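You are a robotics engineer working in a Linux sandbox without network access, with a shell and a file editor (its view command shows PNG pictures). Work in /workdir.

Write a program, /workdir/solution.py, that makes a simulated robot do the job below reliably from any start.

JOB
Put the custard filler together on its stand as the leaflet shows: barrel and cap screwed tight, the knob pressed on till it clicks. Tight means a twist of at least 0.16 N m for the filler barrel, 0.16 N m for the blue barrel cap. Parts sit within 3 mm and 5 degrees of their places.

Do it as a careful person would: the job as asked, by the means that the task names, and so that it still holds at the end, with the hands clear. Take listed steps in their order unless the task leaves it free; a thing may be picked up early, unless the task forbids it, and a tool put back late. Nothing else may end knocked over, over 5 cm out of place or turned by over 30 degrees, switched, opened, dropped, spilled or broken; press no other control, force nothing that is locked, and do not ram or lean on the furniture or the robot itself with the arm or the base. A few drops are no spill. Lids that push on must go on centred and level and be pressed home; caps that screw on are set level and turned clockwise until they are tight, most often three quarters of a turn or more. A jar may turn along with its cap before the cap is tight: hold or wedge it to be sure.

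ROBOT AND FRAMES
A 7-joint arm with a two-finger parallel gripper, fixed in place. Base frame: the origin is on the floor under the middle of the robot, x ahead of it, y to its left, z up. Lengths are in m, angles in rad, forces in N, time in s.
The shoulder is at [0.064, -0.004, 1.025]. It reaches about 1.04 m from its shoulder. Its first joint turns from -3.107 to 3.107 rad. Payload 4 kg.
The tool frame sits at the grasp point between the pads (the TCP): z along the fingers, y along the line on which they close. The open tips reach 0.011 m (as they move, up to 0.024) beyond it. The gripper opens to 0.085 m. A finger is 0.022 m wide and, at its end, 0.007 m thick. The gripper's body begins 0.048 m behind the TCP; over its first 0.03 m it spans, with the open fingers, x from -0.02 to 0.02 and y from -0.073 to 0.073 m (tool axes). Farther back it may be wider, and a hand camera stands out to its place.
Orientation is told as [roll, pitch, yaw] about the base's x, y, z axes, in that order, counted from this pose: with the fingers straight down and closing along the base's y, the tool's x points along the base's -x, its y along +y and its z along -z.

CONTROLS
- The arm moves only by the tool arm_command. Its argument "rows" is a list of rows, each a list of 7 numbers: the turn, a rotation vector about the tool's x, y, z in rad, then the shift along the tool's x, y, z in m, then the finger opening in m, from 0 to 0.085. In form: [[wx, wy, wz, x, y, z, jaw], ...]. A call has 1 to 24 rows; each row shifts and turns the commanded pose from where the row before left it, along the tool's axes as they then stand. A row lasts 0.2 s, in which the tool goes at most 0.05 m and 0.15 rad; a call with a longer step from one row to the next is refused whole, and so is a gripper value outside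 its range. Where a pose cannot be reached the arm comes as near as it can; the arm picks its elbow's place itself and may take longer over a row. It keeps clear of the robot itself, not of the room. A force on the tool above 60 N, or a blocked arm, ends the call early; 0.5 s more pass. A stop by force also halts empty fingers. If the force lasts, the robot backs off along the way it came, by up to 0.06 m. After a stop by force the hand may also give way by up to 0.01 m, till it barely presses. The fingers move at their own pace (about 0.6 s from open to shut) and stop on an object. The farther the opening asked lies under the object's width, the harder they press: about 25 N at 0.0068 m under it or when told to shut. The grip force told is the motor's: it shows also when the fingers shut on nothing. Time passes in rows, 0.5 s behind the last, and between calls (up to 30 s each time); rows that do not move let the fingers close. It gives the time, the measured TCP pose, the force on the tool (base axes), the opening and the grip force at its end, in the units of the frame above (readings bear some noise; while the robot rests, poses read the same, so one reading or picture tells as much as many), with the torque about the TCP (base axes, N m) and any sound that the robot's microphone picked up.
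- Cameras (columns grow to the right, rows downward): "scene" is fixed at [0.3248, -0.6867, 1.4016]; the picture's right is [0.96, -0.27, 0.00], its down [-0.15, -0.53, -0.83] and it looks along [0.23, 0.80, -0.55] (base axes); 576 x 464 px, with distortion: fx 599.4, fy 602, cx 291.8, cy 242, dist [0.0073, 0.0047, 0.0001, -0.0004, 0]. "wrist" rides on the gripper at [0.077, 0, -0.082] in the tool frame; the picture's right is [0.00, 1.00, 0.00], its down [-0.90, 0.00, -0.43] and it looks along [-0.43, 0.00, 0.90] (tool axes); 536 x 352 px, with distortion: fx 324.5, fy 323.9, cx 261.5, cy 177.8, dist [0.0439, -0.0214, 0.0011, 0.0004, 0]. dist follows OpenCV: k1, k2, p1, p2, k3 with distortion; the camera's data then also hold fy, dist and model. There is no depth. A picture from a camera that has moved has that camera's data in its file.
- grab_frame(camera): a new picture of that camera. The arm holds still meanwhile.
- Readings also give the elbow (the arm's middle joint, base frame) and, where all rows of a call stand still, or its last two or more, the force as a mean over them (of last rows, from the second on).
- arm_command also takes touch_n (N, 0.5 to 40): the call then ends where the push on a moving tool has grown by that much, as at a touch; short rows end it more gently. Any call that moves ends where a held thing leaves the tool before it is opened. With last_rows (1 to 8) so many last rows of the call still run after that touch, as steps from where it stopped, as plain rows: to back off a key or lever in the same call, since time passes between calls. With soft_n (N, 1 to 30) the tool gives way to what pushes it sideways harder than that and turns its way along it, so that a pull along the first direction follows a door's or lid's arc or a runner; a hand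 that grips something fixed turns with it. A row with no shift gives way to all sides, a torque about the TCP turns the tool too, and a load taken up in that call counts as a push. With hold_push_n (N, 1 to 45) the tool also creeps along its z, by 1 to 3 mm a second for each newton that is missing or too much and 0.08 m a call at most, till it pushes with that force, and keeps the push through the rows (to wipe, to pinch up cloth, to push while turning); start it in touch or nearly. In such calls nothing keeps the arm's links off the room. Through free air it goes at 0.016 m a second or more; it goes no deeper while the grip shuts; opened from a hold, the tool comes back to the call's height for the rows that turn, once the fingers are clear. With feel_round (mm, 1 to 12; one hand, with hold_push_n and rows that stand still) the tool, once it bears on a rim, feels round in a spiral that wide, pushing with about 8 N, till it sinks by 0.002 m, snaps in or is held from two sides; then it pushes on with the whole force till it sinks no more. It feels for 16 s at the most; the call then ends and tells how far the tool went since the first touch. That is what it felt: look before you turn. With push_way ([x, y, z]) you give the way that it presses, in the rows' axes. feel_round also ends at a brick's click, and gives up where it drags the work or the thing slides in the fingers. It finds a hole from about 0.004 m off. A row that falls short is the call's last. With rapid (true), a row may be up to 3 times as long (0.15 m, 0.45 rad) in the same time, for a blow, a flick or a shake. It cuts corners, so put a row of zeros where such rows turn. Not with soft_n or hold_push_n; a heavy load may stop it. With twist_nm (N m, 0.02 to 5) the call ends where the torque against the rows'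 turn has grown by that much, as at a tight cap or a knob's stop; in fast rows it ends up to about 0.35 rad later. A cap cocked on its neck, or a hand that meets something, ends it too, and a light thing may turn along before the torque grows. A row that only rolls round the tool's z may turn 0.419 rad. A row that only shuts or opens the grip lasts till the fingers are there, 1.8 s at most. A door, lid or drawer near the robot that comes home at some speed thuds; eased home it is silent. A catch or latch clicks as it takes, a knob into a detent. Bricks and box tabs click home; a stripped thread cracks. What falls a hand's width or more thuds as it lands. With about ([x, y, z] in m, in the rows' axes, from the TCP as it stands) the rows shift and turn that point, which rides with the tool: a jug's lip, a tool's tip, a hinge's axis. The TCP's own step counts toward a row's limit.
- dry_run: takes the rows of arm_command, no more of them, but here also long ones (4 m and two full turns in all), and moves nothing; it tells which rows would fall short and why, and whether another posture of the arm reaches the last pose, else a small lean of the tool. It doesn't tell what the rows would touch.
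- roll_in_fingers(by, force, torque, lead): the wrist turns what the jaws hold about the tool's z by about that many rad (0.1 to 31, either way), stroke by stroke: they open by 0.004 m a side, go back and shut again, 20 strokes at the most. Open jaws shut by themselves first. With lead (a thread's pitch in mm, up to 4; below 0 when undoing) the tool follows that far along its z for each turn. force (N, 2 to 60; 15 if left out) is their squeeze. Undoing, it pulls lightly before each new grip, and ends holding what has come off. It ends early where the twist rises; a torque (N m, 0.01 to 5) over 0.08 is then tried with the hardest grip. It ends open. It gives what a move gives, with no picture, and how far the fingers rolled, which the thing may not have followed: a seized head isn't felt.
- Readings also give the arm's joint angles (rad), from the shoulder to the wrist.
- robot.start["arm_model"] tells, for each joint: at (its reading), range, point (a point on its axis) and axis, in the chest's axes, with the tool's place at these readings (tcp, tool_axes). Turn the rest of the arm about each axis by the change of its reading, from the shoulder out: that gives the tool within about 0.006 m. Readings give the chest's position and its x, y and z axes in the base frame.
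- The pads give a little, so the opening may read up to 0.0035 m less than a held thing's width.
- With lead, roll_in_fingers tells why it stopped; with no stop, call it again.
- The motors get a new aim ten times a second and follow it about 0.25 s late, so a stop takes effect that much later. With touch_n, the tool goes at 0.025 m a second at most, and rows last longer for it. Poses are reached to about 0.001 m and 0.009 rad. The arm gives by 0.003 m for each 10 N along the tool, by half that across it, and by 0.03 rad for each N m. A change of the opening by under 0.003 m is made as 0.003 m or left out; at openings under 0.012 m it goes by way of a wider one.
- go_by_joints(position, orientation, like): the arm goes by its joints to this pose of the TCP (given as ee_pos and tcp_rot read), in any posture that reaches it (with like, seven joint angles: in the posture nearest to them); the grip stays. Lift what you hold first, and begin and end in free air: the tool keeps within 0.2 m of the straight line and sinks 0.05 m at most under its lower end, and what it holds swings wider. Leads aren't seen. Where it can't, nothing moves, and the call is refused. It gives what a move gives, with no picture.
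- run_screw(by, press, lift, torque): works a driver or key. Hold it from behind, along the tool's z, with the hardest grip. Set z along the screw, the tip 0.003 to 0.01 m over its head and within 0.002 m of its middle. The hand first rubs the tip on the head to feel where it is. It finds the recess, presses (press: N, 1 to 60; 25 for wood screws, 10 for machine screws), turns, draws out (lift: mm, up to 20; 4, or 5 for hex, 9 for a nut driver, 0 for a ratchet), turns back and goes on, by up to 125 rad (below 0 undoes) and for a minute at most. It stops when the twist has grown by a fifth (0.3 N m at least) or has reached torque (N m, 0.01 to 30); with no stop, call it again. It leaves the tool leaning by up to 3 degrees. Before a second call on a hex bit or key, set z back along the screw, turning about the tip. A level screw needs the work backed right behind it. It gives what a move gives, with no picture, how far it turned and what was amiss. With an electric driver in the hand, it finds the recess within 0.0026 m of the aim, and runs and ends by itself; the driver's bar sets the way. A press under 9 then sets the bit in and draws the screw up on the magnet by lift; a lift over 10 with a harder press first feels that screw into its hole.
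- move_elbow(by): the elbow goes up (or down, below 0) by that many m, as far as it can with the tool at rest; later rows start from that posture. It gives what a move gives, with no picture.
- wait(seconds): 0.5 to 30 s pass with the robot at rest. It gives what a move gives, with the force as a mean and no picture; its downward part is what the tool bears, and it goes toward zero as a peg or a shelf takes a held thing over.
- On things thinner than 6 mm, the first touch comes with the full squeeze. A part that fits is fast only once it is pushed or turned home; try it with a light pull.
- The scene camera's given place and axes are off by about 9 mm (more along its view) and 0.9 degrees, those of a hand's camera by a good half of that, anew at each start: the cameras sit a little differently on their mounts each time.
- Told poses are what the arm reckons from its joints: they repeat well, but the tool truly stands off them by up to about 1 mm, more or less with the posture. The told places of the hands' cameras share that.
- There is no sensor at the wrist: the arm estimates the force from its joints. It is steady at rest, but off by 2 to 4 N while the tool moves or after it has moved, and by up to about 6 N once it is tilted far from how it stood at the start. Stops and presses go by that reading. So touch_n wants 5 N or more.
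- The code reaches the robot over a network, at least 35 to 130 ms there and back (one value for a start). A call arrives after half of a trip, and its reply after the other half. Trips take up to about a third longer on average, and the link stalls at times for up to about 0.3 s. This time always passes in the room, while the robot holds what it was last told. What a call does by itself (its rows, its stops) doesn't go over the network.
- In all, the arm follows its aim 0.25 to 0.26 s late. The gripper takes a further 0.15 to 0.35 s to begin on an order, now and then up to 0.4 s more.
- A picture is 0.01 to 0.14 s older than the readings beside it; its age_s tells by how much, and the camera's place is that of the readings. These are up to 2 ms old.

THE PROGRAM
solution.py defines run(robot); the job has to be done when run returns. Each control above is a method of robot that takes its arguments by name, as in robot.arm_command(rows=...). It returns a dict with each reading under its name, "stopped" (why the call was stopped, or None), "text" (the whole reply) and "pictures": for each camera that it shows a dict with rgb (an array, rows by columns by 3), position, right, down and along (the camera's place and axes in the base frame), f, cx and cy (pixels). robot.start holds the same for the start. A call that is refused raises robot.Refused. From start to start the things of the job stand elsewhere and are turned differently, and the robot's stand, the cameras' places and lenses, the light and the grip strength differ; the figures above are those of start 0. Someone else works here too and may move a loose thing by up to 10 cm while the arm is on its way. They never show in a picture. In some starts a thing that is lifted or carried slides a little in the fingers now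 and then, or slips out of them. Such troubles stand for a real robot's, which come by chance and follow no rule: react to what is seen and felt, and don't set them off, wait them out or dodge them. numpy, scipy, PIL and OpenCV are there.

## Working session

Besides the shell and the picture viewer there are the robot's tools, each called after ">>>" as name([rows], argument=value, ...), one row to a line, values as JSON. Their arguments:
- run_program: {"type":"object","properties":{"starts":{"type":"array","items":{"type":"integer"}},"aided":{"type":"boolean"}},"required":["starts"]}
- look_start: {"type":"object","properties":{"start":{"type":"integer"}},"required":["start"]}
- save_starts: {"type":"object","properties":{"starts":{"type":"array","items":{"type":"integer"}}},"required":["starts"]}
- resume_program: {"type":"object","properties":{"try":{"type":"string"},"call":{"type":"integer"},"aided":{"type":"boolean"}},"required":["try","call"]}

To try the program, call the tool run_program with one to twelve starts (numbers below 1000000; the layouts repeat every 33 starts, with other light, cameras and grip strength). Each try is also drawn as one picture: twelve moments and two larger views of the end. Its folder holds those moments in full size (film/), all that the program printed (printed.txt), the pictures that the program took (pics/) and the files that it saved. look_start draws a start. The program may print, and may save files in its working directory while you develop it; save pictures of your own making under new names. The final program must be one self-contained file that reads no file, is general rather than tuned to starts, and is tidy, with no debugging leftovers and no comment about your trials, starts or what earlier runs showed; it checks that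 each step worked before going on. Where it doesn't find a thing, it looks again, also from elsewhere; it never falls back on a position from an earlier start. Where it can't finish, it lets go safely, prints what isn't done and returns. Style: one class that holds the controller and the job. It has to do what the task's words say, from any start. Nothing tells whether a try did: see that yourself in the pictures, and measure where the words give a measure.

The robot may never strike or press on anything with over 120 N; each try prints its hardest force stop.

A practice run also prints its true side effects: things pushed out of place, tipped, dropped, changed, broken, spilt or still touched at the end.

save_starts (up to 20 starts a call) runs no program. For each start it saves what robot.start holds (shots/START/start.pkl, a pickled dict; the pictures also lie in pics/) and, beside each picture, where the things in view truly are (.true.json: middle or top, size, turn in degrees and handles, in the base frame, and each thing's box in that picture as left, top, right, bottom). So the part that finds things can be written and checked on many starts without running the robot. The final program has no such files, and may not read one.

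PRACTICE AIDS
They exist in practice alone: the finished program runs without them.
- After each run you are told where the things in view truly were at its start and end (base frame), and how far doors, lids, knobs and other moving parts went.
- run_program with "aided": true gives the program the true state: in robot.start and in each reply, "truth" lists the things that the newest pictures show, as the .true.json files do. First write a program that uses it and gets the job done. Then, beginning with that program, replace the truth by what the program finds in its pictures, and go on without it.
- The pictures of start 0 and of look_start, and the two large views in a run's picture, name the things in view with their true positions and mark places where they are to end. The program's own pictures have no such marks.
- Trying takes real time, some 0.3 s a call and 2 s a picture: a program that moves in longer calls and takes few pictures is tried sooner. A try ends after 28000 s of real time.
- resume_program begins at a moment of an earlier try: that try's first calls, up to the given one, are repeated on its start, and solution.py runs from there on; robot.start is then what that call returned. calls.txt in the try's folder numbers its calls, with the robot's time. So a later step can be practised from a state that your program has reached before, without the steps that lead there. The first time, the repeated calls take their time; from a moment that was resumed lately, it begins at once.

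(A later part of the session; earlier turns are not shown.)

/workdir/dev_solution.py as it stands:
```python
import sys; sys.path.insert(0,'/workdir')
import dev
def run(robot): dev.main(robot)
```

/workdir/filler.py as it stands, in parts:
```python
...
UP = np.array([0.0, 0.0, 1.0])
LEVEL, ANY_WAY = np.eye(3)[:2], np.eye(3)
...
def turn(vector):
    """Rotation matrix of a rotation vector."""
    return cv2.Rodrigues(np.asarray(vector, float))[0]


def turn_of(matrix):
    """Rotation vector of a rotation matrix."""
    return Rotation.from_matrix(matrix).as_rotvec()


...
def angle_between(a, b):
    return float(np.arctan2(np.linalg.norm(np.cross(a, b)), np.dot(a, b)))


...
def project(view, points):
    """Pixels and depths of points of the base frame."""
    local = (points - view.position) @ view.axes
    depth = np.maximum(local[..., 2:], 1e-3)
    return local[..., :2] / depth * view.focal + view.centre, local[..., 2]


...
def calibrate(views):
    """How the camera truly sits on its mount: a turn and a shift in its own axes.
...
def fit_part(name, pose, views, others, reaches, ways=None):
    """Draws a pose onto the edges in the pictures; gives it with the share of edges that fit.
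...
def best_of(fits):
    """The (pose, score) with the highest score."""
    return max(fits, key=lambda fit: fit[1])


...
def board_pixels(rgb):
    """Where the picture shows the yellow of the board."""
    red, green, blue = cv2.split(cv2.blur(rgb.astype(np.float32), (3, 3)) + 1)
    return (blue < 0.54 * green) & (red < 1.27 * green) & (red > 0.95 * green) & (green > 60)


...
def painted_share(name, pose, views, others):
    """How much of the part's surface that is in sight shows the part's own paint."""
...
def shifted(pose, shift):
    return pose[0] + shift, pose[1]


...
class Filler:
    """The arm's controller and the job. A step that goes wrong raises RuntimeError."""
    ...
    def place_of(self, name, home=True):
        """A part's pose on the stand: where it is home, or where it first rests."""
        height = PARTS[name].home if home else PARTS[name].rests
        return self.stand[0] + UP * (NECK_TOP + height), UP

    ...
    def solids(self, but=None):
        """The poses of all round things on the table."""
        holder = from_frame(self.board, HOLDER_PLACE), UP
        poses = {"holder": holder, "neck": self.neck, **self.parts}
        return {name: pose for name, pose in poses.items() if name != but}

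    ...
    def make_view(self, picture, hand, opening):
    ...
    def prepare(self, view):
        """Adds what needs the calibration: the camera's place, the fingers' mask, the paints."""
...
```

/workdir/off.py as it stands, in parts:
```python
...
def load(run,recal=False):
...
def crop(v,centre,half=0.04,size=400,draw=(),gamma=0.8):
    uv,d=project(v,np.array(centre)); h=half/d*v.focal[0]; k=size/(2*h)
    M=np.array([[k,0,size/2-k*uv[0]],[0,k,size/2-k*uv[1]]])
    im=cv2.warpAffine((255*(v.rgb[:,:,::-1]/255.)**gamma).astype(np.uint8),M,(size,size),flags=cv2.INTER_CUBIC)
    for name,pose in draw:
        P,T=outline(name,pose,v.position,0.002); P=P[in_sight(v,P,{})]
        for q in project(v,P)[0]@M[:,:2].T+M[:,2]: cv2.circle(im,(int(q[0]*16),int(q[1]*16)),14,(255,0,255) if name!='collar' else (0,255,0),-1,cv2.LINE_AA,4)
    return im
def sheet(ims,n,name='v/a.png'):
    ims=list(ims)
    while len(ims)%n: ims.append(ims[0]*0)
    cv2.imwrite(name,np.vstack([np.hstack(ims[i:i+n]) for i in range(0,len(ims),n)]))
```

>>> run_program(starts=[132,133,135,137,139,142,143,146,147,154,157,158])

```text
start 132: the program ran to its end; ended at 1025 s after 567 calls; force stops 0; side effects: none; picture: runs/024_start132/film.png
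truly, at the start (base frame, m): brass nozzle middle [0.485, 0.175, 0.814], turned 57.0 degrees; green strainer middle [0.676, 0.321, 0.811], turned -14.0 degrees; piston rod middle [0.595, -0.208, 0.869], turned 35.0 degrees; red stop collar middle [0.667, -0.282, 0.813], turned -178.0 degrees; filler barrel middle [0.509, 0.074, 0.833], turned -130.0 degrees; blue barrel cap middle [0.543, 0.317, 0.816], turned 35.0 degrees; black push knob middle [0.61, -0.084, 0.823], turned -8.0 degrees; filler stand middle [0.63, 0.03, 0.847], turned -90.0 degrees; yellow prep board middle [0.63, 0.03, 0.823], turned -90.0 degrees
truly, at the end (base frame, m): brass nozzle middle [0.632, 0.03, 0.875], turned -65.0 degrees; green strainer middle [0.632, 0.029, 0.899], turned -15.0 degrees; piston rod middle [0.631, 0.03, 0.969], turned -147.0 degrees; red stop collar middle [0.632, 0.03, 0.995], turned -34.0 degrees; filler barrel middle [0.631, 0.03, 0.923], turned 12.0 degrees; blue barrel cap middle [0.631, 0.03, 0.969], turned 5.0 degrees; black push knob middle [0.631, 0.03, 1.034], turned 172.0 degrees; filler stand middle [0.631, 0.03, 0.847], turned -90.0 degrees; yellow prep board middle [0.631, 0.03, 0.823], turned -90.0 degrees
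The barrel is tight: it stood a twist of 0.41 N m.
The cap is tight: it stood a twist of 0.32 N m.
The filler is put together.

start 133: the program ran to its end; ended at 923 s after 508 calls; force stops 0; side effects: none; picture: runs/024_start133/film.png
truly, at the start (base frame, m): brass nozzle middle [0.576, -0.084, 0.833], turned -120.0 degrees; green strainer middle [0.662, 0.066, 0.813], turned -175.0 degrees; piston rod middle [0.659, -0.288, 0.869], turned 158.0 degrees; red stop collar middle [0.53, -0.211, 0.813], turned -91.0 degrees; filler barrel middle [0.761, 0.204, 0.833], turned -70.0 degrees; blue barrel cap middle [0.646, 0.152, 0.817], turned -112.0 degrees; black push knob middle [0.65, -0.213, 0.823], turned -38.0 degrees; filler stand middle [0.68, -0.07, 0.847], turned -90.0 degrees
truly, at the end (base frame, m): brass nozzle middle [0.681, -0.07, 0.875], turned 51.0 degrees; green strainer middle [0.682, -0.07, 0.899], turned -65.0 degrees; piston rod middle [0.681, -0.07, 0.969], turned -71.0 degrees; red stop collar middle [0.681, -0.07, 0.995], turned -126.0 degrees; filler barrel middle [0.681, -0.07, 0.923], turned -60.0 degrees; blue barrel cap middle [0.681, -0.07, 0.97], turned 42.0 degrees; black push knob middle [0.681, -0.07, 1.034], turned 32.0 degrees; filler stand middle [0.681, -0.07, 0.847], turned -90.0 degrees; yellow prep board middle [0.68, -0.07, 0.823], turned -90.0 degrees
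The barrel is tight: it stood a twist of 0.40 N m.
The cap is tight: it stood a twist of 0.37 N m.
The filler is put together.

start 135: the program ran to its end; ended at 887 s after 482 calls; force stops 0; side effects: none; picture: runs/024_start135/film.png
truly, at the start (base frame, m): brass nozzle middle [0.435, 0.188, 0.814], turned 171.0 degrees; green strainer middle [0.588, 0.148, 0.813], turned 127.0 degrees; piston rod middle [0.569, -0.199, 0.869], turned 158.0 degrees; red stop collar middle [0.462, 0.097, 0.824], turned -177.0 degrees; filler barrel middle [0.479, 0.037, 0.833], turned -98.0 degrees; blue barrel cap middle [0.592, 0.247, 0.817], turned 162.0 degrees; black push knob middle [0.645, -0.199, 0.823], turned 105.0 degrees
truly, at the end (base frame, m): brass nozzle middle [0.581, 0.03, 0.875], turned -118.0 degrees; green strainer middle [0.582, 0.03, 0.899], turned 157.0 degrees; piston rod middle [0.581, 0.03, 0.969], turned -10.0 degrees; red stop collar middle [0.581, 0.03, 0.995], turned -16.0 degrees; filler barrel middle [0.581, 0.03, 0.923], turned 31.0 degrees; blue barrel cap middle [0.581, 0.03, 0.97], turned -40.0 degrees; black push knob middle [0.581, 0.03, 1.034], turned -65.0 degrees; filler stand middle [0.581, 0.03, 0.847], turned -90.0 degrees; yellow prep board middle [0.581, 0.03, 0.823], turned -90.0 degrees
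The barrel is tight: it stood a twist of 0.35 N m.
The cap is tight: it stood a twist of 0.30 N m.
The filler is put together.

start 137: the program ran to its end; ended at 939 s after 517 calls; force stops 0; side effects: none; picture: runs/024_start137/film.png
truly, at the start (base frame, m): brass nozzle middle [0.7, 0.099, 0.833], turned 10.0 degrees; green strainer middle [0.565, 0.107, 0.813], turned -100.0 degrees; piston rod middle [0.589, -0.202, 0.869], turned 93.0 degrees; red stop collar middle [0.578, -0.319, 0.824], turned 52.0 degrees; filler barrel middle [0.724, 0.2, 0.833], turned -22.0 degrees; blue barrel cap middle [0.63, 0.145, 0.817], turned -90.0 degrees; black push knob middle [0.547, -0.023, 0.82], turned -24.0 degrees
truly, at the end (base frame, m): piston rod middle [0.681, -0.07, 0.969], turned 154.0 degrees; red stop collar middle [0.681, -0.07, 0.995], turned -117.0 degrees; filler barrel middle [0.681, -0.07, 0.923], turned 41.0 degrees; blue barrel cap middle [0.681, -0.07, 0.969], turned 60.0 degrees; black push knob middle [0.681, -0.07, 1.034], turned -161.0 degrees; filler stand middle [0.681, -0.07, 0.847], turned -90.0 degrees; yellow prep board middle [0.68, -0.07, 0.823], turned -90.0 degrees
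The barrel is tight: it stood a twist of 0.37 N m.
The cap is tight: it stood a twist of 0.37 N m.
Setback: the knob is not where it seemed to be.
The filler is put together.

start 139: the program ran to its end; ended at 885 s after 498 calls; force stops 0; side effects: none; picture: runs/024_start139/film.png
truly, at the start (base frame, m): brass nozzle middle [0.712, 0.09, 0.833], turned -102.0 degrees; green strainer middle [0.62, 0.046, 0.813], turned -139.0 degrees; piston rod middle [0.622, -0.097, 0.869], turned 119.0 degrees; red stop collar middle [0.632, -0.252, 0.824], turned 78.0 degrees; filler barrel middle [0.763, 0.179, 0.833], turned -82.0 degrees; blue barrel cap middle [0.644, 0.203, 0.817], turned 7.0 degrees; black push knob middle [0.699, -0.224, 0.823], turned 61.0 degrees
truly, at the end (base frame, m): brass nozzle middle [0.73, -0.02, 0.875], turned -94.0 degrees; green strainer middle [0.731, -0.02, 0.899], turned 21.0 degrees; piston rod middle [0.73, -0.02, 0.969], turned -169.0 degrees; red stop collar middle [0.73, -0.02, 0.995], turned 148.0 degrees; filler barrel middle [0.73, -0.02, 0.923], turned -77.0 degrees; blue barrel cap middle [0.73, -0.02, 0.97], turned 42.0 degrees; black push knob middle [0.73, -0.02, 1.034], turned -169.0 degrees; filler stand middle [0.73, -0.02, 0.847], turned -90.0 degrees
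The barrel is tight: it stood a twist of 0.30 N m.
The cap is tight: it stood a twist of 0.37 N m.
The filler is put together.

start 142: the program ran to its end; ended at 1060 s after 630 calls; force stops 0; side effects: none; picture: runs/024_start142/film.png
truly, at the start (base frame, m): brass nozzle middle [0.563, 0.114, 0.833], turned 170.0 degrees; green strainer middle [0.52, 0.005, 0.813], turned -96.0 degrees; piston rod middle [0.62, -0.396, 0.813], turned 40.0 degrees; red stop collar middle [0.644, -0.207, 0.824], turned 149.0 degrees; filler barrel middle [0.671, 0.168, 0.833], turned -39.0 degrees; blue barrel cap middle [0.518, 0.189, 0.817], turned 4.0 degrees; black push knob middle [0.578, -0.143, 0.823], turned 165.0 degrees
truly, at the end (base frame, m): brass nozzle middle [0.631, -0.021, 0.875], turned -169.0 degrees; green strainer middle [0.631, -0.02, 0.899], turned -67.0 degrees; piston rod middle [0.631, -0.02, 0.969], turned 39.0 degrees; red stop collar middle [0.631, -0.02, 0.995], turned -161.0 degrees; filler barrel middle [0.631, -0.02, 0.923], turned 160.0 degrees; blue barrel cap middle [0.631, -0.02, 0.969], turned 14.0 degrees; black push knob middle [0.631, -0.02, 1.034], turned -149.0 degrees; filler stand middle [0.631, -0.02, 0.847], turned -90.0 degrees; yellow prep board middle [0.63, -0.02, 0.823], turned -90.0 degrees
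Setback: the barrel slipped out of the fingers.
The barrel is tight: it stood a twist of 0.32 N m.
The cap is tight: it stood a twist of 0.32 N m.
The filler is put together.

start 143: the program ran to its end; ended at 840 s after 443 calls; force stops 0; side effects: none; picture: runs/024_start143/film.png
truly, at the start (base frame, m): brass nozzle middle [0.419, -0.109, 0.833], turned 135.0 degrees; green strainer middle [0.584, 0.304, 0.813], turned -174.0 degrees; piston rod middle [0.418, 0.134, 0.869], turned -158.0 degrees; red stop collar middle [0.477, -0.146, 0.824], turned -115.0 degrees; filler barrel middle [0.58, 0.245, 0.857], turned -90.0 degrees; blue barrel cap middle [0.45, 0.276, 0.817], turned 148.0 degrees; black push knob middle [0.498, -0.231, 0.823], turned 41.0 degrees; filler stand middle [0.53, 0.03, 0.847], turned -90.0 degrees; yellow prep board middle [0.53, 0.03, 0.823], turned -90.0 degrees
truly, at the end (base frame, m): brass nozzle middle [0.531, 0.03, 0.875], turned -34.0 degrees; green strainer middle [0.531, 0.03, 0.899], turned -32.0 degrees; piston rod middle [0.531, 0.03, 0.969], turned -11.0 degrees; red stop collar middle [0.531, 0.03, 0.995], turned 75.0 degrees; filler barrel middle [0.531, 0.03, 0.923], turned 59.0 degrees; blue barrel cap middle [0.531, 0.03, 0.97], turned -76.0 degrees; black push knob middle [0.531, 0.03, 1.034], turned -119.0 degrees; filler stand middle [0.531, 0.03, 0.847], turned -90.0 degrees; yellow prep board middle [0.53, 0.03, 0.823], turned -90.0 degrees; filler leaflet middle [0.765, 0.03, 0.933], turned -90.0 degrees
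The barrel is tight: it stood a twist of 0.39 N m.
The cap is tight: it stood a twist of 0.33 N m.
The filler is put together.

start 146: the program ran to its end; ended at 797 s after 444 calls; force stops 0; side effects: none; picture: runs/024_start146/film.png
truly, at the start (base frame, m): brass nozzle middle [0.752, -0.231, 0.833], turned 16.0 degrees; green strainer middle [0.63, -0.169, 0.813], turned -90.0 degrees; piston rod middle [0.735, -0.155, 0.869], turned -90.0 degrees; red stop collar middle [0.649, -0.228, 0.824], turned -90.0 degrees; filler barrel middle [0.542, 0.082, 0.831], turned -104.0 degrees; blue barrel cap middle [0.566, 0.025, 0.817], turned 6.0 degrees; black push knob middle [0.563, -0.229, 0.823], turned 12.0 degrees; empty sachet middle [0.752, 0.36, 0.8], its own corners [[0.727, 0.401, 0.8], [0.73, 0.318, 0.8], [0.775, 0.321, 0.8], [0.774, 0.402, 0.8]], 100% lying open
truly, at the end (base frame, m): brass nozzle middle [0.681, -0.02, 0.875], turned -14.0 degrees; green strainer middle [0.681, -0.021, 0.899], turned -40.0 degrees; piston rod middle [0.681, -0.02, 0.969], turned -7.0 degrees; red stop collar middle [0.681, -0.02, 0.995], turned -30.0 degrees; filler barrel middle [0.681, -0.02, 0.923], turned 83.0 degrees; blue barrel cap middle [0.681, -0.02, 0.969], turned -94.0 degrees; black push knob middle [0.681, -0.02, 1.034], turned 83.0 degrees; filler stand middle [0.681, -0.02, 0.847], turned -90.0 degrees; yellow prep board middle [0.68, -0.02, 0.823], turned -90.0 degrees
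The barrel is tight: it stood a twist of 0.48 N m.
The cap is tight: it stood a twist of 0.38 N m.
The filler is put together.

start 147: the program ran to its end; ended at 1879 s after 1119 calls; force stops 0; side effects: none; picture: runs/024_start147/film.png
truly, at the start (base frame, m): brass nozzle middle [0.698, 0.24, 0.833], turned 162.0 degrees; green strainer middle [0.634, 0.244, 0.813], turned -100.0 degrees; piston rod middle [0.74, -0.159, 0.869], turned -113.0 degrees; red stop collar middle [0.589, -0.196, 0.813], turned -91.0 degrees; filler barrel middle [0.813, 0.25, 0.833], turned -93.0 degrees; blue barrel cap middle [0.603, 0.092, 0.816], turned 104.0 degrees; black push knob middle [0.639, -0.12, 0.823], turned 95.0 degrees; filler stand middle [0.73, -0.02, 0.847], turned -90.0 degrees; yellow prep board middle [0.73, -0.02, 0.823], turned -90.0 degrees
truly, at the end (base frame, m): brass nozzle middle [0.73, -0.021, 0.875], turned 138.0 degrees; green strainer middle [0.73, -0.021, 0.899], turned 168.0 degrees; piston rod middle [0.73, -0.02, 0.969], turned -75.0 degrees; red stop collar middle [0.73, -0.021, 0.995], turned 148.0 degrees; filler barrel middle [0.73, -0.02, 0.923], turned -91.0 degrees; blue barrel cap middle [0.73, -0.02, 0.969], turned -76.0 degrees; black push knob middle [0.73, -0.02, 1.034], turned -135.0 degrees; filler stand middle [0.73, -0.02, 0.847], turned -90.0 degrees
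Setback: the strainer slipped out of the fingers.
The barrel is tight: it stood a twist of 0.32 N m.
Setback: the piston does not sit right on the stand.
Setback: the piston is not where it seemed to be.
Setback: the piston is not where it seemed to be.
Setback: the piston is not where it seemed to be.
Setback: the piston is not where it seemed to be.
Setback: the piston is not where it seemed to be.
Setback: the piston is not where it seemed to be.
Setback: the cap cannot be put there as it is held.
The cap is tight: it stood a twist of 0.38 N m.
The filler is put together.

start 154: the program ran to its end; ended at 885 s after 498 calls; force stops 0; side effects: none; picture: runs/024_start154/film.png
truly, at the start (base frame, m): brass nozzle middle [0.58, 0.21, 0.836], turned -90.0 degrees; green strainer middle [0.561, 0.274, 0.813], turned 15.0 degrees; piston rod middle [0.42, -0.001, 0.869], turned -25.0 degrees; red stop collar middle [0.614, -0.191, 0.824], turned -55.0 degrees; filler barrel middle [0.421, 0.212, 0.833], turned 7.0 degrees; blue barrel cap middle [0.411, 0.309, 0.817], turned -123.0 degrees; black push knob middle [0.433, -0.09, 0.823], turned 38.0 degrees; filler stand middle [0.53, 0.08, 0.847], turned -90.0 degrees; yellow prep board middle [0.53, 0.08, 0.823], turned -90.0 degrees; filler leaflet middle [0.765, 0.08, 0.933], turned -90.0 degrees
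truly, at the end (base frame, m): brass nozzle middle [0.531, 0.08, 0.875], turned 141.0 degrees; green strainer middle [0.532, 0.08, 0.899], turned 35.0 degrees; piston rod middle [0.53, 0.08, 0.969], turned 16.0 degrees; red stop collar middle [0.53, 0.08, 0.995], turned -75.0 degrees; filler barrel middle [0.531, 0.08, 0.923], turned 179.0 degrees; blue barrel cap middle [0.531, 0.08, 0.969], turned -113.0 degrees; black push knob middle [0.53, 0.08, 1.034], turned 89.0 degrees; filler stand middle [0.531, 0.08, 0.847], turned -90.0 degrees; yellow prep board middle [0.53, 0.08, 0.823], turned -90.0 degrees; filler leaflet middle [0.765, 0.08, 0.933], turned -90.0 degrees
The barrel is tight: it stood a twist of 0.31 N m.
The cap is tight: it stood a twist of 0.42 N m.
The filler is put together.

start 157: the program ran to its end; ended at 1005 s after 582 calls; force stops 0; side effects: none; picture: runs/024_start157/film.png
truly, at the start (base frame, m): brass nozzle middle [0.697, 0.234, 0.815], turned 176.0 degrees; green strainer middle [0.549, 0.085, 0.811], turned 151.0 degrees; piston rod middle [0.757, -0.441, 0.813], turned 176.0 degrees; red stop collar middle [0.565, -0.271, 0.824], turned 28.0 degrees; filler barrel middle [0.73, 0.114, 0.833], turned -114.0 degrees; blue barrel cap middle [0.554, -0.024, 0.816], turned 128.0 degrees; black push knob middle [0.633, -0.195, 0.823], turned -111.0 degrees
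truly, at the end (base frame, m): brass nozzle middle [0.681, -0.069, 0.875], turned 150.0 degrees; green strainer middle [0.681, -0.069, 0.899], turned -148.0 degrees; piston rod middle [0.681, -0.07, 0.969], turned 16.0 degrees; red stop collar middle [0.681, -0.07, 0.995], turned -141.0 degrees; filler barrel middle [0.681, -0.07, 0.923], turned -41.0 degrees; blue barrel cap middle [0.681, -0.07, 0.969], turned -176.0 degrees; black push knob middle [0.681, -0.07, 1.034], turned -41.0 degrees; filler stand middle [0.681, -0.07, 0.847], turned -90.0 degrees; yellow prep board middle [0.68, -0.07, 0.823], turned -90.0 degrees
The barrel is tight: it stood a twist of 0.41 N m.
The cap is tight: it stood a twist of 0.30 N m.
The filler is put together.

start 158: the program ran to its end; ended at 1223 s after 701 calls; force stops 0; side effects: none; picture: runs/024_start158/film.png
truly, at the start (base frame, m): brass nozzle middle [0.589, 0.181, 0.833], turned 58.0 degrees; green strainer middle [0.568, 0.075, 0.813], turned 47.0 degrees; piston rod middle [0.693, 0.044, 0.869], turned -23.0 degrees; red stop collar middle [0.733, -0.377, 0.813], turned -176.0 degrees; filler barrel middle [0.731, 0.164, 0.833], turned -23.0 degrees; blue barrel cap middle [0.565, -0.038, 0.817], turned -141.0 degrees; black push knob middle [0.658, -0.204, 0.823], turned 149.0 degrees; filler stand middle [0.68, -0.07, 0.847], turned -90.0 degrees; yellow prep board middle [0.68, -0.07, 0.823], turned -90.0 degrees
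truly, at the end (base frame, m): brass nozzle middle [0.68, -0.071, 0.875], turned -151.0 degrees; green strainer middle [0.68, -0.071, 0.899], turned -21.0 degrees; piston rod middle [0.68, -0.07, 0.969], turned 18.0 degrees; red stop collar middle [0.681, -0.07, 0.995], turned -35.0 degrees; filler barrel middle [0.681, -0.07, 0.923], turned -149.0 degrees; blue barrel cap middle [0.681, -0.07, 0.969], turned -22.0 degrees; black push knob middle [0.68, -0.07, 1.034], turned -141.0 degrees; filler stand middle [0.681, -0.07, 0.847], turned -90.0 degrees; yellow prep board middle [0.68, -0.07, 0.823], turned -90.0 degrees
Setback: the strainer slipped out of the fingers.
The stand is not as it was: looking for it again.
The barrel is tight: it stood a twist of 0.39 N m.
Setback: the piston does not sit right on the stand.
The cap is tight: it stood a twist of 0.35 N m.
The filler is put together.
```

```bash
cd /workdir; cp dev_solution.py /tmp/; grep -h "check piston" runs/021_*/log.txt runs/023_*/log.txt runs/018_*/log.txt | cut -c1-250; sed -n '/===== piston/,/===== cap/p' runs/023_start81/log.txt | cut -c1-200; ls runs/024_start147/pics | head; ls runs/024_start147/pics | wc -l
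```

```text
371 t638 check piston 0.6 ['pis d[-0.4  0.2  0.6] 0.0d s0.68', 'pis d[-0.4  0.2 -3.9] 0.0d s0.69', 'pis d[-0.3 -0.2 -7.7] 0.0d s0.64', 'pis d[0. 0. 0.] 0.1d s0.71'] ([0.73, -0.02, 0.969], 0)
291 t494 check piston 0.8 ['pis d[-0.1 -0.4  0.8] 0.0d s0.68', 'pis d[-0.1 -0.4 -3.7] 0.0d s0.68', 'pis d[-0.1 -0.4 -8.2] 0.0d s0.69', 'pis d[ 0.1  0.  -0.1] 0.2d s0.69'] ([0.63, -0.021, 0.969], 0)
281 t505 check piston 0.9 ['pis d[-0.3 -0.   0.9] 0.0d s0.69', 'pis d[-0.3 -0.  -3.6] 0.0d s0.68', 'pis d[-0.3 -0.  -8.1] 0.0d s0.68', 'pis d[ 0.  0. -0.] 0.0d s0.69'] ([0.58, -0.02, 0.969], 0)
335 t608 check piston 0.5 ['pis d[-0.2  0.3  0.5] 0.0d s0.64', 'pis d[-0.2  0.3 -4. ] 0.0d s0.64', 'pis d[-0.2  0.2 -3.6] 0.0d s0.47', 'pis d[ 0. -0. -0.] 0.1d s0.64'] ([0.63, -0.07, 0.969], 0)
269 t480 check piston -0.1 ['pis d[-0.2 -0.9 -0.1] 0.0d s0.72', 'pis d[-0.2 -0.9 -4.6] 0.0d s0.73', 'pis d[-0.2 -0.9 -3.9] 0.0d s0.55', 'pis d[ 0.   0.1 -0. ] 0.1d s0.72'] ([0.68, 0.079, 0.969], 0)
313 t516 check piston 0.5 ['pis d[-0.1 -0.4  0.5] 0.0d s0.57', 'pis d[-0.1 -0.4 -4. ] 0.0d s0.56', 'pis d[-0.   0.9 -5.9] 0.0d s0.49', 'pis d[0.2 0.  0. ] 0.3d s0.58'] ([0.631, -0.021, 0.969], 0)
313 t549 check piston -0.2 ['pis d[-0.9 -0.4 -0.2] 0.0d s0.64', 'pis d[-0.9 -0.4 -4.7] 0.0d s0.65', 'pis d[-0.9 -0.4 -3.9] 0.0d s0.47', 'pis d[-0.  0.  0.] 0.1d s0.64'] ([0.579, 0.03, 0.969], 0)
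295 t517 check piston 0.4 ['pis d[-0.6  0.4  0.4] 0.0d s0.67', 'pis d[-0.6  0.4 -4.1] 0.0d s0.67', 'pis d[-0.6  0.6 -3.5] 0.0d s0.50', 'pis d[-0.   0.1 -0. ] 0.1d s0.67'] ([0.58, -0.07, 0.969], 0)
293 t524 check piston 0.1 ['pis d[0.1 0.2 0.1] 0.0d s0.58', 'pis d[ 0.1  0.2 -4.4] 0.0d s0.59', 'pis d[ 0.1  0.2 -8.9] 0.0d s0.59', 'pis d[ 0.  -0.1  0.2] 0.1d s0.59'] ([0.58, 0.03, 0.969], 0)
337 t574 check piston 0.3 ['pis d[-0.4  0.5  0.3] 0.0d s0.65', 'pis d[-0.4  0.5 -4.2] 0.0d s0.65', 'pis d[-0.5  0.4 -3.7] 0.0d s0.48', 'pis d[-0.  0. -0.] 0.0d s0.65'] ([0.68, -0.07, 0.969], 0)
309 t538 check piston -0.9 ['pis d[-0.7 -0.1 -1. ] 0.0d s0.59', 'pis d[-0.7 -0.1 -5.4] 0.0d s0.60', 'pis d[-0.5  1.1 -7.3] 0.0d s0.52', 'pis d[0.  0.6 0. ] 0.7d s0.61'] ([0.53, -0.12, 0.969], 0)
329 t609 check piston -0.2 ['pis d[-0.1 -1.  -0.2] 0.0d s0.70', 'pis d[-0.1 -1.  -4.7] 0.0d s0.70', 'pis d[-0.1 -1.  -9.2] 0.0d s0.71', 'pis d[-0.1  0.1  0. ] 0.2d s0.70'] ([0.63, 0.029, 0.969], 0)
333 t603 check piston -0.7 ['pis d[-0.6 -0.6 -0.7] 0.0d s0.67', 'pis d[-0.6 -0.6 -0.1] 0.0d s0.54', 'pis d[-0.7 -0.6 -4.5] 0.0d s0.55', 'pis d[-0.  -0.1  0. ] 0.1d s0.66'] ([0.68, -0.07, 0.969], 0)
452 t786 check piston 0.1 ['pis d[-0.5  0.6  0.1] 0.0d s0.59', 'pis d[-0.5  0.6 -4.4] 0.0d s0.59', 'pis d[-0.3 -0.8 -6.2] 0.0d s0.56', 'pis d[ 0.  -0.1  0.1] 0.1d s0.57'] ([0.63, 0.031, 0.969], 0)
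399 t697 check piston -0.9 ['pis d[-0.4 -0.6 -0.9] 0.0d s0.57', 'pis d[-0.4 -0.6 -5.4] 0.0d s0.57', 'pis d[-0.4 -0.9 -4.4] 0.0d s0.41', 'pis d[0.  0.1 0.1] 0.1d s0.58'] ([0.58, 0.03, 0.969], 0)
362 t662 check piston 0.2 ['pis d[-0.8 -0.7  0.2] 0.0d s0.59', 'pis d[-0.8 -1.  -3.2] 0.0d s0.57', 'pis d[-0.8 -1.4 -1.6] 0.0d s0.50', 'pis d[-0.  -0.3  0.1] 0.7d s0.63'] ([0.68, -0.071, 0.969], 0)
391 t683 check piston 0.1 ['pis d[ 0.3 -0.2  0.1] 0.0d s0.69', 'pis d[ 0.3 -0.2 -4.4] 0.0d s0.69', 'pis d[ 0.3  0.3 -8.1] 0.0d s0.58', 'pis d[ 0. -0. -0.] 0.0d s0.68'] ([0.531, 0.03, 0.969], 0)
419 t731 check piston -0.2 ['pis d[-0.2  0.4 -0.2] 0.0d s0.60', 'pis d[-0.2  0.4  0. ] 0.0d s0.48', 'pis d[-0.3  0.3 -4.3] 0.0d s0.48', 'pis d[-0. -0. -0.] 0.1d s0.61'] ([0.68, -0.019, 0.969], 0)
413 t741 check piston 2.2 ['pis d[-0.3  0.3 -0.1] 0.0d s0.61', 'pis d[-0.2 -0.6 -2.7] 0.0d s0.62', 'pis d[-0.2 -0.7 -6.8] 0.0d s0.64', 'pis d[0.  0.  0.1] 0.2d s0.65'] ([0.73, -0.02, 0.969], 0)
468 t837 check piston 0.1 ['pis d[-0.  -0.1  0.1] 0.0d s0.67', 'pis d[-0.  -0.1 -4.4] 0.0d s0.66', 'pis d[ 0.  -1.1 -6.7] 0.0d s0.63', 'pis d[-0.1 -0.2  0.1] 0.2d s0.67'] ([0.73, -0.02, 0.969], 0)
344 t609 check piston 0.3 ['pis d[-0.2 -0.2  0.3] 0.0d s0.68', 'pis d[-0.2 -0.2 -4.2] 0.0d s0.67', 'pis d[-0.2 -0.2 -8.7] 0.0d s0.66', 'pis d[ 0.   0.1 -0.1] 0.2d s0.69'] ([0.53, 0.08, 0.969], 0)
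429 t776 check piston 0.8 ['pis d[-0.1 -0.4  0.8] 0.0d s0.59', 'pis d[-0.1 -0.4 -3.6] 0.0d s0.59', 'pis d[-0.1 -0.7 -3.4] 0.0d s0.46', 'pis d[ 0.1 -0.2  0. ] 0.3d s0.60'] ([0.68, -0.07, 0.969], 0)
437 t768 check piston 0.2 ['pis d[ 0.2 -0.8  0.2] 0.0d s0.71', 'pis d[ 0.2 -0.8 -4.3] 0.0d s0.71', 'pis d[ 0.2 -1.3 -7.6] 0.0d s0.63', 'pis d[-0.  -0.2  0.1] 0.3d s0.74'] ([0.681, -0.07, 0.969], 0)
374 t638 check piston -0.0 ['pis d[-0.6 -0.6 -0. ] 0.0d s0.62', 'pis d[-0.6 -0.5 -4.5] 0.0d s0.62', 'pis d[-0.6 -0.6 -4. ] 0.0d s0.46', 'pis d[-0.  0.  0.] 0.1d s0.62'] ([0.58, -0.02, 0.969], 0)
3632 t1420 check piston -0.0 ['pis d[-0.4  0.  -0.1] 0.0d s0.62', 'pis d[-0.4  0.  -4.5] 0.0d s0.62', 'pis d[-0.4  1.1 -5.7] 0.0d s0.47', 'pis d[ 0.  -0.4  0.1] 0.4d s0.62'] ([0.63, 0.03, 0.969], 0)
468 t806 check piston 0.4 ['pis d[ 0.  -0.3  0.4] 0.0d s0.68', 'pis d[ 0.  -0.3 -4.1] 0.0d s0.68', 'pis d[ 0.  -0.4  1. ] 0.0d s0.45', 'pis d[-0.  0. -0.] 0.0d s0.66'] ([0.681, -0.07, 0.969], 0)
316 t585 check piston -0.0 ['pis d[-0.1 -0.5 -0. ] 0.0d s0.60', 'pis d[-0.1 -0.6 -4.5] 0.0d s0.60', 'pis d[-0.1  0.8 -6.4] 0.0d s0.48', 'pis d[0.2 0.3 0. ] 0.3d s0.60'] ([0.63, 0.03, 0.969], 0)
345 t596 check piston -0.2 ['pis d[-0.6  0.4 -0.2] 0.0d s0.67', 'pis d[-0.6  0.4 -4.7] 0.0d s0.67', 'pis d[-0.5 -0.9 -6.5] 0.0d s0.58', 'pis d[ 0.  0. -0.] 0.1d s0.66'] ([0.63, 0.031, 0.969], 0)
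372 t647 check piston 0.2 ['pis d[ 0.1 -0.4  0.2] 0.0d s0.50', 'pis d[ 0.1 -0.4 -4.3] 0.0d s0.49', 'pis d[ 0.3  1.  -6.3] 0.0d s0.48', 'pis d[0.1 0.1 0.1] 0.3d s0.48'] ([0.58, -0.07, 0.969], 0)
299 t526 check piston -0.1 ['pis d[-0.5  0.2 -0.2] 0.0d s0.55', 'pis d[-0.5  0.3 -4.6] 0.0d s0.55', 'pis d[-0.6  1.  -6.3] 0.0d s0.51', 'pis d[-0.   0.1  0.1] 0.1d s0.57'] ([0.68, 0.03, 0.969], 0)
334 t578 check piston -0.0 ['pis d[-0.1  0.1 -0. ] 0.0d s0.65', 'pis d[-0.1  0.1 -4.5] 0.0d s0.66', 'pis d[-0.1  0.1 -9. ] 0.0d s0.65', 'pis d[ 0.  -0.1  0. ] 0.1d s0.64'] ([0.58, -0.07, 0.969], 0)
335 t558 check piston -0.2 ['pis d[-0.5  0.1 -0.2] 0.0d s0.65', 'pis d[-0.5  0.1 -4.7] 0.0d s0.64', 'pis d[-0.5  1.4 -6.6] 0.0d s0.54', 'pis d[-0.1 -0.1  0. ] 0.1d s0.66'] ([0.579, -0.02, 0.969], 0)
392 t675 check piston -0.1 ['pis d[ 0.2 -0.2 -0.1] 0.0d s0.66', 'pis d[ 0.2 -0.2 -4.6] 0.0d s0.66', 'pis d[ 0.3 -0.6 -4.2] 0.0d s0.44', 'pis d[-0.1  0.  -0. ] 0.1d s0.66'] ([0.681, -0.02, 0.969], 0)
302 t506 check piston 1.5 ['pis d[-0.7 -0.8  1.5] 0.0d s0.60', 'pis d[-0.7 -0.8 -3. ] 0.0d s0.59', 'pis d[-0.7 -0.9 -3. ] 0.0d s0.50', 'pis d[-0. -0. -0.] 0.0d s0.58'] ([0.68, -0.02, 0.969], 0)
433 t705 check piston -0.3 ['pis d[-0.1 -0.2 -0.3] 0.0d s0.69', 'pis d[-0.1 -0.2 -4.8] 0.0d s0.71', 'pis d[-0.1 -0.6 -4.1] 0.0d s0.54', 'pis d[-0.1 -0.1 -0. ] 0.2d s0.73'] ([0.68, 0.03, 0.969], 0)
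369 t671 ===== piston
381 t688   search pis 0.4mm,0d 0.77 s0.76 1.2s 3
381 t688 located pis 0.5mm,0d
381 t688 grip piston goals 1 lean 16 tilt 16 head -70 foot [-29.769  -0.    110.456] open 34 1.4s
388 t703   reach pis d[-0.1  0.2  0. ] 0.0d s0.65
397 t714   held ['pis d[-1.   0.5 -1.1] 0.4d s0.62'] 0.3 pis 0.6mm,0d
397 t714   stand bar d[-0.1  0.4  0. ] 0.0d s0.62 [ 0.4 -0.4]
402 t726   lower piston True [0.1 0.3 0.2] 3 calls
413 t741 check piston 2.2 ['pis d[-0.3  0.3 -0.1] 0.0d s0.61', 'pis d[-0.2 -0.6 -2.7] 0.0d s0.62', 'pis d[-0.2 -0.7 -6.8] 0.0d s0.64', 'pis d[0.  0.  0.1] 0.2d s0.65'] ([0.73, -0.02, 0.969], 0)
Setback: the piston does not sit right on the stand.
413 t741 free hand None
444 t780   stand pis d[-0.3  1.   0. ] 0.0d s0.49 [-0.   0.2]
460 t824   stand pis d[0.  4.8 0. ] 0.0d s0.65 [0. 0.]
460 t824 found pis 14.9mm,158d !!, cap 0.7mm,0d, col 0.7mm,-0d, kno 0.4mm,1d board [ 0.73  -0.022] 0.0 0.0 stand [ 0.73 -0.02]
460 t824 ===== piston
468 t837 check piston 0.1 ['pis d[-0.  -0.1  0.1] 0.0d s0.67', 'pis d[-0.  -0.1 -4.4] 0.0d s0.66', 'pis d[ 0.  -1.1 -6.7] 0.0d s0.63', 'pis d[-0.1 -0.2  0.1] 0.2d s0.67'] ([0.73, -0.02, 0.969], 0)
468 t837 ===== cap
000_scene.json
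000_scene.png
000_wrist.json
000_wrist.png
005_wrist.json
005_wrist.png
009_wrist.json
009_wrist.png
013_wrist.json
013_wrist.png
440
```

```bash
cd /workdir && cat t20.py; cat > t27.py <<'EOF'
from off import *
c,V,D=load('runs/023_start81')
W=[v for v in V if v.tag=='check piston'][:4]
st=D['states'][369][1]; c.__dict__.update({k:st[k] for k in('board','stand','parts','fitted')})
p=c.place_of('piston')
sheet([crop(v,p[0]+UP*0.095,0.045,420,[('piston',p)]) for v in W]+[crop(v,p[0]+UP*0.095,0.045,420) for v in W],4)
EOF
OMP_NUM_THREADS=1 timeout 200 python t27.py
```

```text
"""regression of the checks on the stand"""
from off import *
from multiprocessing import Pool
import copy
cv2.setNumThreads(1)
INV={v:k for k,v in NAMES.items()}
HOMEZ=dict(nozzle=.875,strainer=.899,barrel=.923,piston=.969,cap=.9695,collar=.995,knob=1.034)
def job(run):
    c,V,D=load(run); out=[]
    for tag,g in itertools.groupby(enumerate(V),key=lambda iv:iv[1].tag):
        g=[v for _,v in g]
        if not tag.startswith('check'): continue
        name=tag[6:]; views=g[:2]; n=views[0].n
        st=D['states'][max(k for k in D['states'] if k<n)][1]; c.__dict__.update({k:copy.deepcopy(st[k]) for k in('board','stand','parts','fitted')})
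        c.look_round=lambda *a:views
        F=[]; f0=filler.fit_part
        def fp(*a,**k): r=f0(*a,**k); F.append(r); return r
        filler.fit_part=fp; r=c.height_on_stand(name,False); filler.fit_part=f0
        t=[t for v in views for t in v.truth or [] if t['name']==INV[name]]
        tr=(t[0]['centre'][2]-HOMEZ[name])*1000 if t else np.nan
        out.append((name,f"{run[14:]}: {'NONE' if r is None else '%.1f'%(r*1000-tr)} (t{tr:.0f}) s{max(f[1] for f in F[:3]):.2f} {F[3][1]:.2f}/{np.degrees(angle_between(F[3][0][1],UP)):.1f}"))
    return out
with Pool(2) as p: R=sum(p.map(job,sorted(glob.glob(sys.argv[1]))),[])
for n in PARTS: print(n,' | '.join(o for m,o in R if m==n))
```

View /workdir/v/a.png

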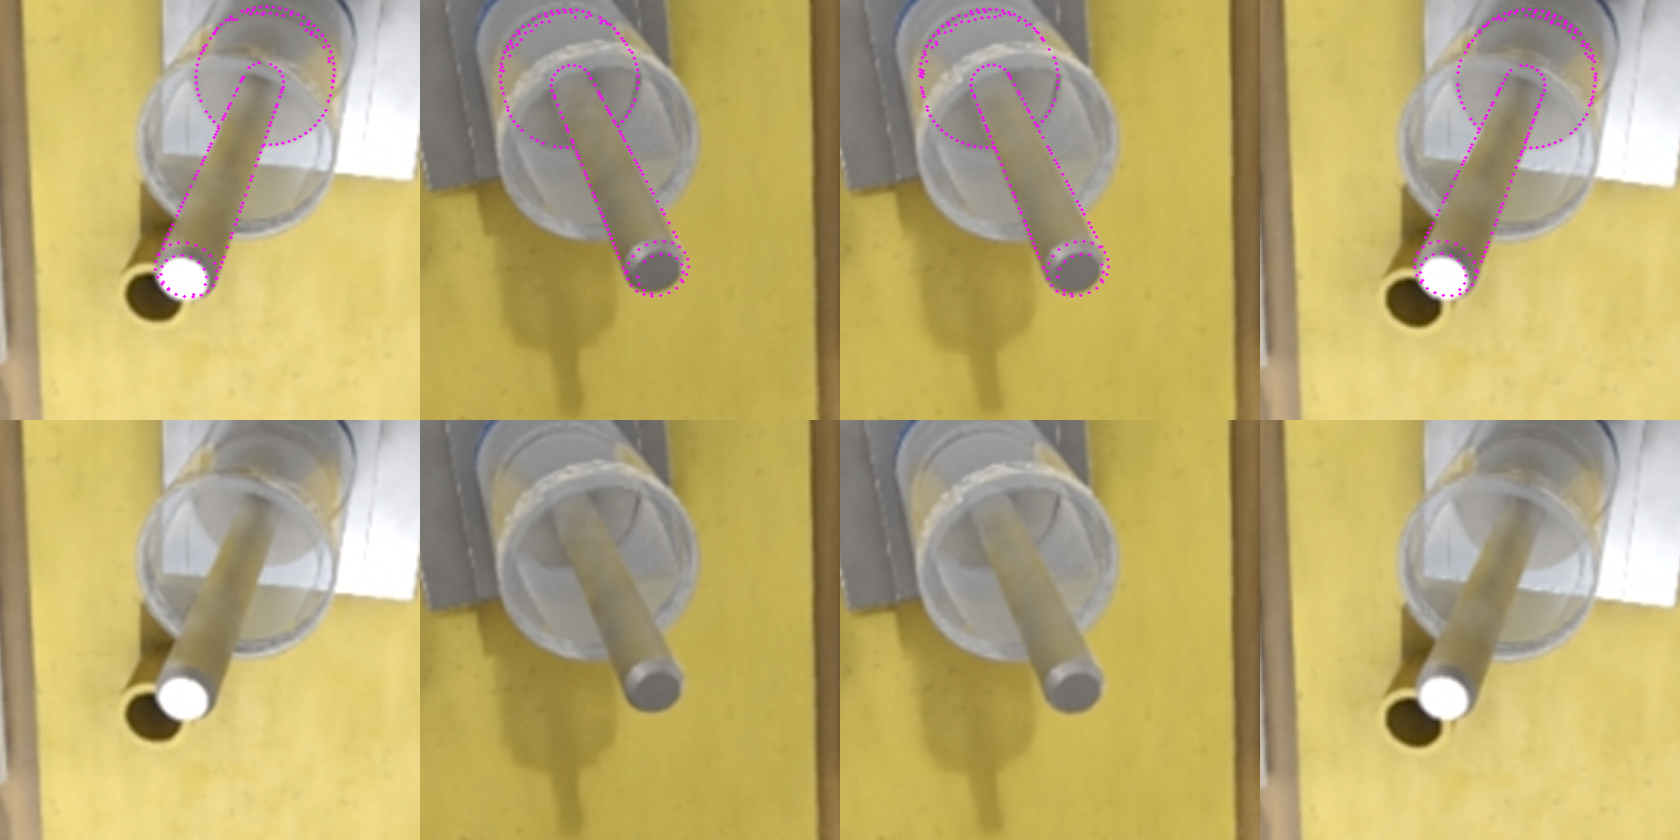

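```bash
cd /workdir && cat runs/024_start147/pics/009_wrist.json; echo; head -12 runs/024_start147/calls.txt; cat > una.py <<'EOF'
"""loads the pictures of an unaided try"""
from off import *
import json
S0=pickle.load(open('shots/0/start.pkl','rb'))
def load_pics(run,keep=lambda n:True):
    c=Filler(SimpleNamespace(start=S0)); V=[]; h0=c.hand; p0=S0['pictures']['wrist']
    A0=h0[1].T@np.c_[p0['right'],p0['down'],p0['along']]; s0=h0[1].T@(np.array(p0['position'])-h0[0])
    for k,f in enumerate(sorted(glob.glob(run+'/pics/*_wrist.json'),key=lambda f:int(os.path.basename(f).split('_')[0]))[1:]):
        n=int(os.path.basename(f).split('_')[0])
        if k>=8 and not keep(n): continue
        pic=json.load(open(f)); pic['rgb']=cv2.imread(f[:-4]+'png')[:,:,::-1].copy()
        R=turn(turn_of(np.c_[pic['right'],pic['down'],pic['along']]@A0.T)); hand=np.array(pic['position'])-R@s0,R
        v=c.make_view(pic,hand,0.085); v.n=n; V.append(v)
    c.mount=calibrate(V[:8]); c.yellow=np.median(np.vstack([v.rgb[board_pixels(v.rgb)] for v in V[:8]]),0)
    for v in V: c.prepare(v)
    return c,V
EOF
cat > t28.py <<'EOF'
from una import *
for run,xy in (('runs/024_start147',(0.73,-0.02)),('runs/024_start158',(0.68,-0.07))):
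    c,V=load_pics(run,lambda n:300<n<900); c.stand=np.array([*xy,0]),np.eye(3); c.board=c.stand; c.fitted=['nozzle','strainer','barrel']; c.parts={n:c.place_of(n) for n in c.fitted}
    p=c.place_of('piston'); tgt=p[0]+UP*0.092
    W=[v for v in V if np.linalg.norm(project(v,tgt)[0]-v.centre)<12 and 0.19<project(v,tgt)[1]<0.3]
    for a,b in zip(W,W[1:]):
        if b.n-a.n>6: continue
        views=[a,b]; o=c.solids('piston')
        F=[fit_part('piston',shifted(p,UP*h),views,o,(6,4,3,2,1.5),ANY_WAY) for h in (0,.0045,.009)]
        print(run[-3:],a.n,b.n,[(((f[0][0]-p[0])*1000).round(1).tolist(),round(f[1],2)) for f in F],'paint %.2f'%painted_share('piston',best_of(F)[0],views,o))
EOF
OMP_NUM_THREADS=1 timeout 500 python t28.py
```

```text
{"position": [0.5821, 0.2502, 1.3098], "right": [0.3928, -0.9197, -0.0026], "down": [-0.9197, -0.3928, 0.0033], "along": [-0.004, 0.0012, -1.0], "f": 324.5, "cx": 261.5, "cy": 177.8, "fy": 323.9, "dist": [0.0439, -0.0214, 0.0011, 0.0004, 0], "model": "radial", "age_s": 0.047}
1 8.3 s go_by_joints
2 9.9 s arm_command
3 11.0 s wait
4 11.1 s grab_frame
5 13.4 s arm_command
6 14.5 s wait
7 14.6 s grab_frame
8 18.9 s arm_command
9 20.0 s wait
10 20.1 s grab_frame
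11 22.6 s arm_command
12 23.7 s wait
147 476 480 [([-0.9, -1.2, 1.0], 0.61), ([-0.9, -1.2, 1.0], 0.63), ([-0.9, -1.2, 7.9], 0.48)] paint 0.71
147 549 553 [([-0.8, -1.2, 0.9], 0.61), ([-0.8, -1.2, 0.9], 0.61), ([-0.8, -1.1, 6.8], 0.49)] paint 0.70
147 620 624 [([-0.8, -1.0, 0.4], 0.66), ([-0.8, -0.9, 0.4], 0.67), ([-0.8, -0.9, 5.4], 0.51)] paint 0.72
147 689 693 [([-0.9, -1.2, 0.9], 0.65), ([-0.9, -1.2, 0.9], 0.65), ([-0.8, -0.9, 5.0], 0.46)] paint 0.74
147 759 763 [([-1.0, -1.1, 0.9], 0.63), ([-1.0, -1.1, 0.9], 0.64), ([-1.0, -1.0, 10.2], 0.46)] paint 0.71
147 829 833 [([-0.8, -0.9, 0.3], 0.66), ([-0.8, -0.9, 0.3], 0.67), ([-0.8, -0.9, 5.8], 0.51)] paint 0.71
```

```bash
cd /workdir && cat > t28.py <<'EOF'
from una import *
for run,xy in (('runs/024_start147',(0.73,-0.02)),('runs/024_start158',(0.68,-0.07))):
    c,V=load_pics(run,lambda n:300<n<950); c.stand=np.array([*xy,0]),np.eye(3); c.board=c.stand; c.fitted=['nozzle','strainer','barrel']; c.parts={n:c.place_of(n) for n in c.fitted}
    p=c.place_of('piston'); tgt=p[0]+UP*0.092
    W=[v for v in V if np.linalg.norm(project(v,tgt)[0]-v.centre)<12 and 0.19<project(v,tgt)[1]<0.3]
    print([v.n for v in W],c.mount)
    for a,b in zip(W,W[1:]):
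        if b.n-a.n>8: continue
        views=[a,b]; o=c.solids('piston')
        for d in ([0,0,0],[-.001,-.001,0],[0.001,0,0],[0,-0.002,0]):
            F=[fit_part('piston',shifted(p,UP*h+d),views,o,(6,4,3,2,1.5),ANY_WAY) for h in (0,.0045,.009)]
            k,s=fit_part('piston',best_of(F)[0],views,o,(6,4,3,2,1.5))
            print(run[-3:],a.n,b.n,[(((f[0][0]-p[0])*1000).round(1).tolist(),round(f[1],2)) for f in F],'paint %.2f askew %.3f %.2f'%(painted_share('piston',best_of(F)[0],views,o),angle_between(k[1],UP),s))
EOF
OMP_NUM_THREADS=1 timeout 500 python t28.py
```

```text
[476, 480, 549, 553, 582, 620, 624, 689, 693, 759, 763, 829, 833, 897, 901] [ 0.0064  0.0062 -0.0067  0.0033 -0.007   0.0108]
147 476 480 [([-0.9, -1.2, 1.0], 0.61), ([-0.9, -1.2, 1.0], 0.63), ([-0.9, -1.2, 7.9], 0.48)] paint 0.71 askew 0.007 0.61
147 476 480 [([-0.9, -1.2, 1.0], 0.6), ([-0.9, -1.2, 1.0], 0.61), ([-0.9, -1.2, 6.0], 0.48)] paint 0.71 askew 0.004 0.62
147 476 480 [([-0.9, -1.1, 1.0], 0.62), ([-0.9, -1.1, 1.0], 0.6), ([-0.9, -1.2, 7.9], 0.46)] paint 0.71 askew 0.006 0.62
147 476 480 [([-0.9, -1.2, 1.0], 0.61), ([-0.9, -1.2, 1.0], 0.61), ([-0.9, -1.0, 5.7], 0.48)] paint 0.71 askew 0.006 0.61
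147 549 553 [([-0.8, -1.2, 0.9], 0.61), ([-0.8, -1.2, 0.9], 0.61), ([-0.8, -1.1, 6.8], 0.49)] paint 0.70 askew 0.003 0.59
147 549 553 [([-0.8, -1.2, 0.9], 0.61), ([-0.8, -1.2, 0.9], 0.61), ([-0.8, -1.2, 5.8], 0.44)] paint 0.70 askew 0.003 0.61
147 549 553 [([-0.8, -1.1, 0.9], 0.61), ([-0.8, -1.2, 0.9], 0.62), ([-0.8, -1.1, 6.3], 0.47)] paint 0.70 askew 0.003 0.61
147 549 553 [([-0.8, -1.1, 0.8], 0.6), ([-0.8, -1.1, 0.9], 0.61), ([-0.8, -1.1, 0.8], 0.61)] paint 0.70 askew 0.004 0.61
147 620 624 [([-0.8, -1.0, 0.4], 0.66), ([-0.8, -0.9, 0.4], 0.67), ([-0.8, -0.9, 5.4], 0.51)] paint 0.72 askew 0.002 0.66
147 620 624 [([-0.8, -0.9, 0.4], 0.66), ([-0.8, -1.0, 0.4], 0.66), ([-0.8, -1.0, 5.2], 0.51)] paint 0.72 askew 0.001 0.66
147 620 624 [([-0.8, -1.0, 0.4], 0.66), ([-0.8, -0.9, 5.1], 0.51), ([-0.8, -0.9, 5.5], 0.52)] paint 0.72 askew 0.002 0.66
147 620 624 [([-0.8, -1.0, 0.4], 0.67), ([-0.8, -1.0, 0.4], 0.67), ([-0.8, -1.0, 5.2], 0.52)] paint 0.72 askew 0.002 0.65
147 689 693 [([-0.9, -1.2, 0.9], 0.65), ([-0.9, -1.2, 0.9], 0.65), ([-0.8, -0.9, 5.0], 0.46)] paint 0.74 askew 0.003 0.66
147 689 693 [([-0.9, -1.2, 0.9], 0.65), ([-0.9, -1.2, 0.9], 0.65), ([-0.9, -1.2, 0.9], 0.66)] paint 0.74 askew 0.004 0.65
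147 689 693 [([-0.9, -1.2, 0.9], 0.65), ([-0.9, -1.2, 0.9], 0.66), ([-0.8, -0.9, 5.2], 0.46)] paint 0.74 askew 0.005 0.62
147 689 693 [([-0.9, -1.2, 0.9], 0.65), ([-0.9, -1.3, 0.9], 0.65), ([-0.9, -1.2, 0.9], 0.66)] paint 0.74 askew 0.005 0.64
147 759 763 [([-1.0, -1.1, 0.9], 0.63), ([-1.0, -1.1, 0.9], 0.64), ([-1.0, -1.0, 10.2], 0.46)] paint 0.71 askew 0.002 0.65
147 759 763 [([-1.0, -1.1, 0.9], 0.64), ([-1.0, -1.1, 0.8], 0.64), ([-1.0, -1.1, 6.4], 0.49)] paint 0.71 askew 0.002 0.64
147 759 763 [([-1.0, -1.1, 0.8], 0.63), ([-1.0, -1.1, 0.9], 0.64), ([-1.0, -1.1, 8.4], 0.47)] paint 0.71 askew 0.002 0.65
147 759 763 [([-1.0, -1.1, 0.9], 0.63), ([-1.0, -1.1, 0.9], 0.64), ([-1.0, -1.1, 0.8], 0.63)] paint 0.71 askew 0.002 0.64
147 829 833 [([-0.8, -0.9, 0.3], 0.66), ([-0.8, -0.9, 0.3], 0.67), ([-0.8, -0.9, 5.8], 0.51)] paint 0.71 askew 0.005 0.68
147 829 833 [([-0.8, -0.9, 0.3], 0.67), ([-0.8, -0.9, 0.3], 0.67), ([-0.8, -0.9, 5.7], 0.51)] paint 0.71 askew 0.005 0.67
147 829 833 [([-0.8, -0.9, 0.3], 0.67), ([-0.8, -0.9, 0.4], 0.67), ([-0.8, -0.9, 9.6], 0.47)] paint 0.71 askew 0.005 0.68
147 829 833 [([-0.8, -0.9, 0.3], 0.67), ([-0.8, -0.9, 0.3], 0.66), ([-0.8, -0.9, 5.6], 0.5)] paint 0.71 askew 0.005 0.68
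147 897 901 [([-1.0, -1.0, 1.0], 0.64), ([-1.0, -1.0, 1.0], 0.65), ([-1.0, -1.0, 5.7], 0.49)] paint 0.72 askew 0.003 0.65
147 897 901 [([-1.0, -1.0, 1.0], 0.65), ([-1.0, -1.0, 1.0], 0.64), ([-1.0, -1.1, 5.6], 0.48)] paint 0.72 askew 0.003 0.66
147 897 901 [([-1.0, -1.0, 1.0], 0.65), ([-1.0, -1.0, 1.0], 0.65), ([-1.0, -1.0, 5.7], 0.49)] paint 0.72 askew 0.003 0.65
147 897 901 [([-1.0, -1.0, 1.0], 0.65), ([-1.0, -1.0, 1.0], 0.64), ([-1.0, -1.1, 5.5], 0.46)] paint 0.72 askew 0.003 0.65
[525] [ 0.0064 -0.0013  0.0071 -0.0003 -0.0007  0.0117]
```

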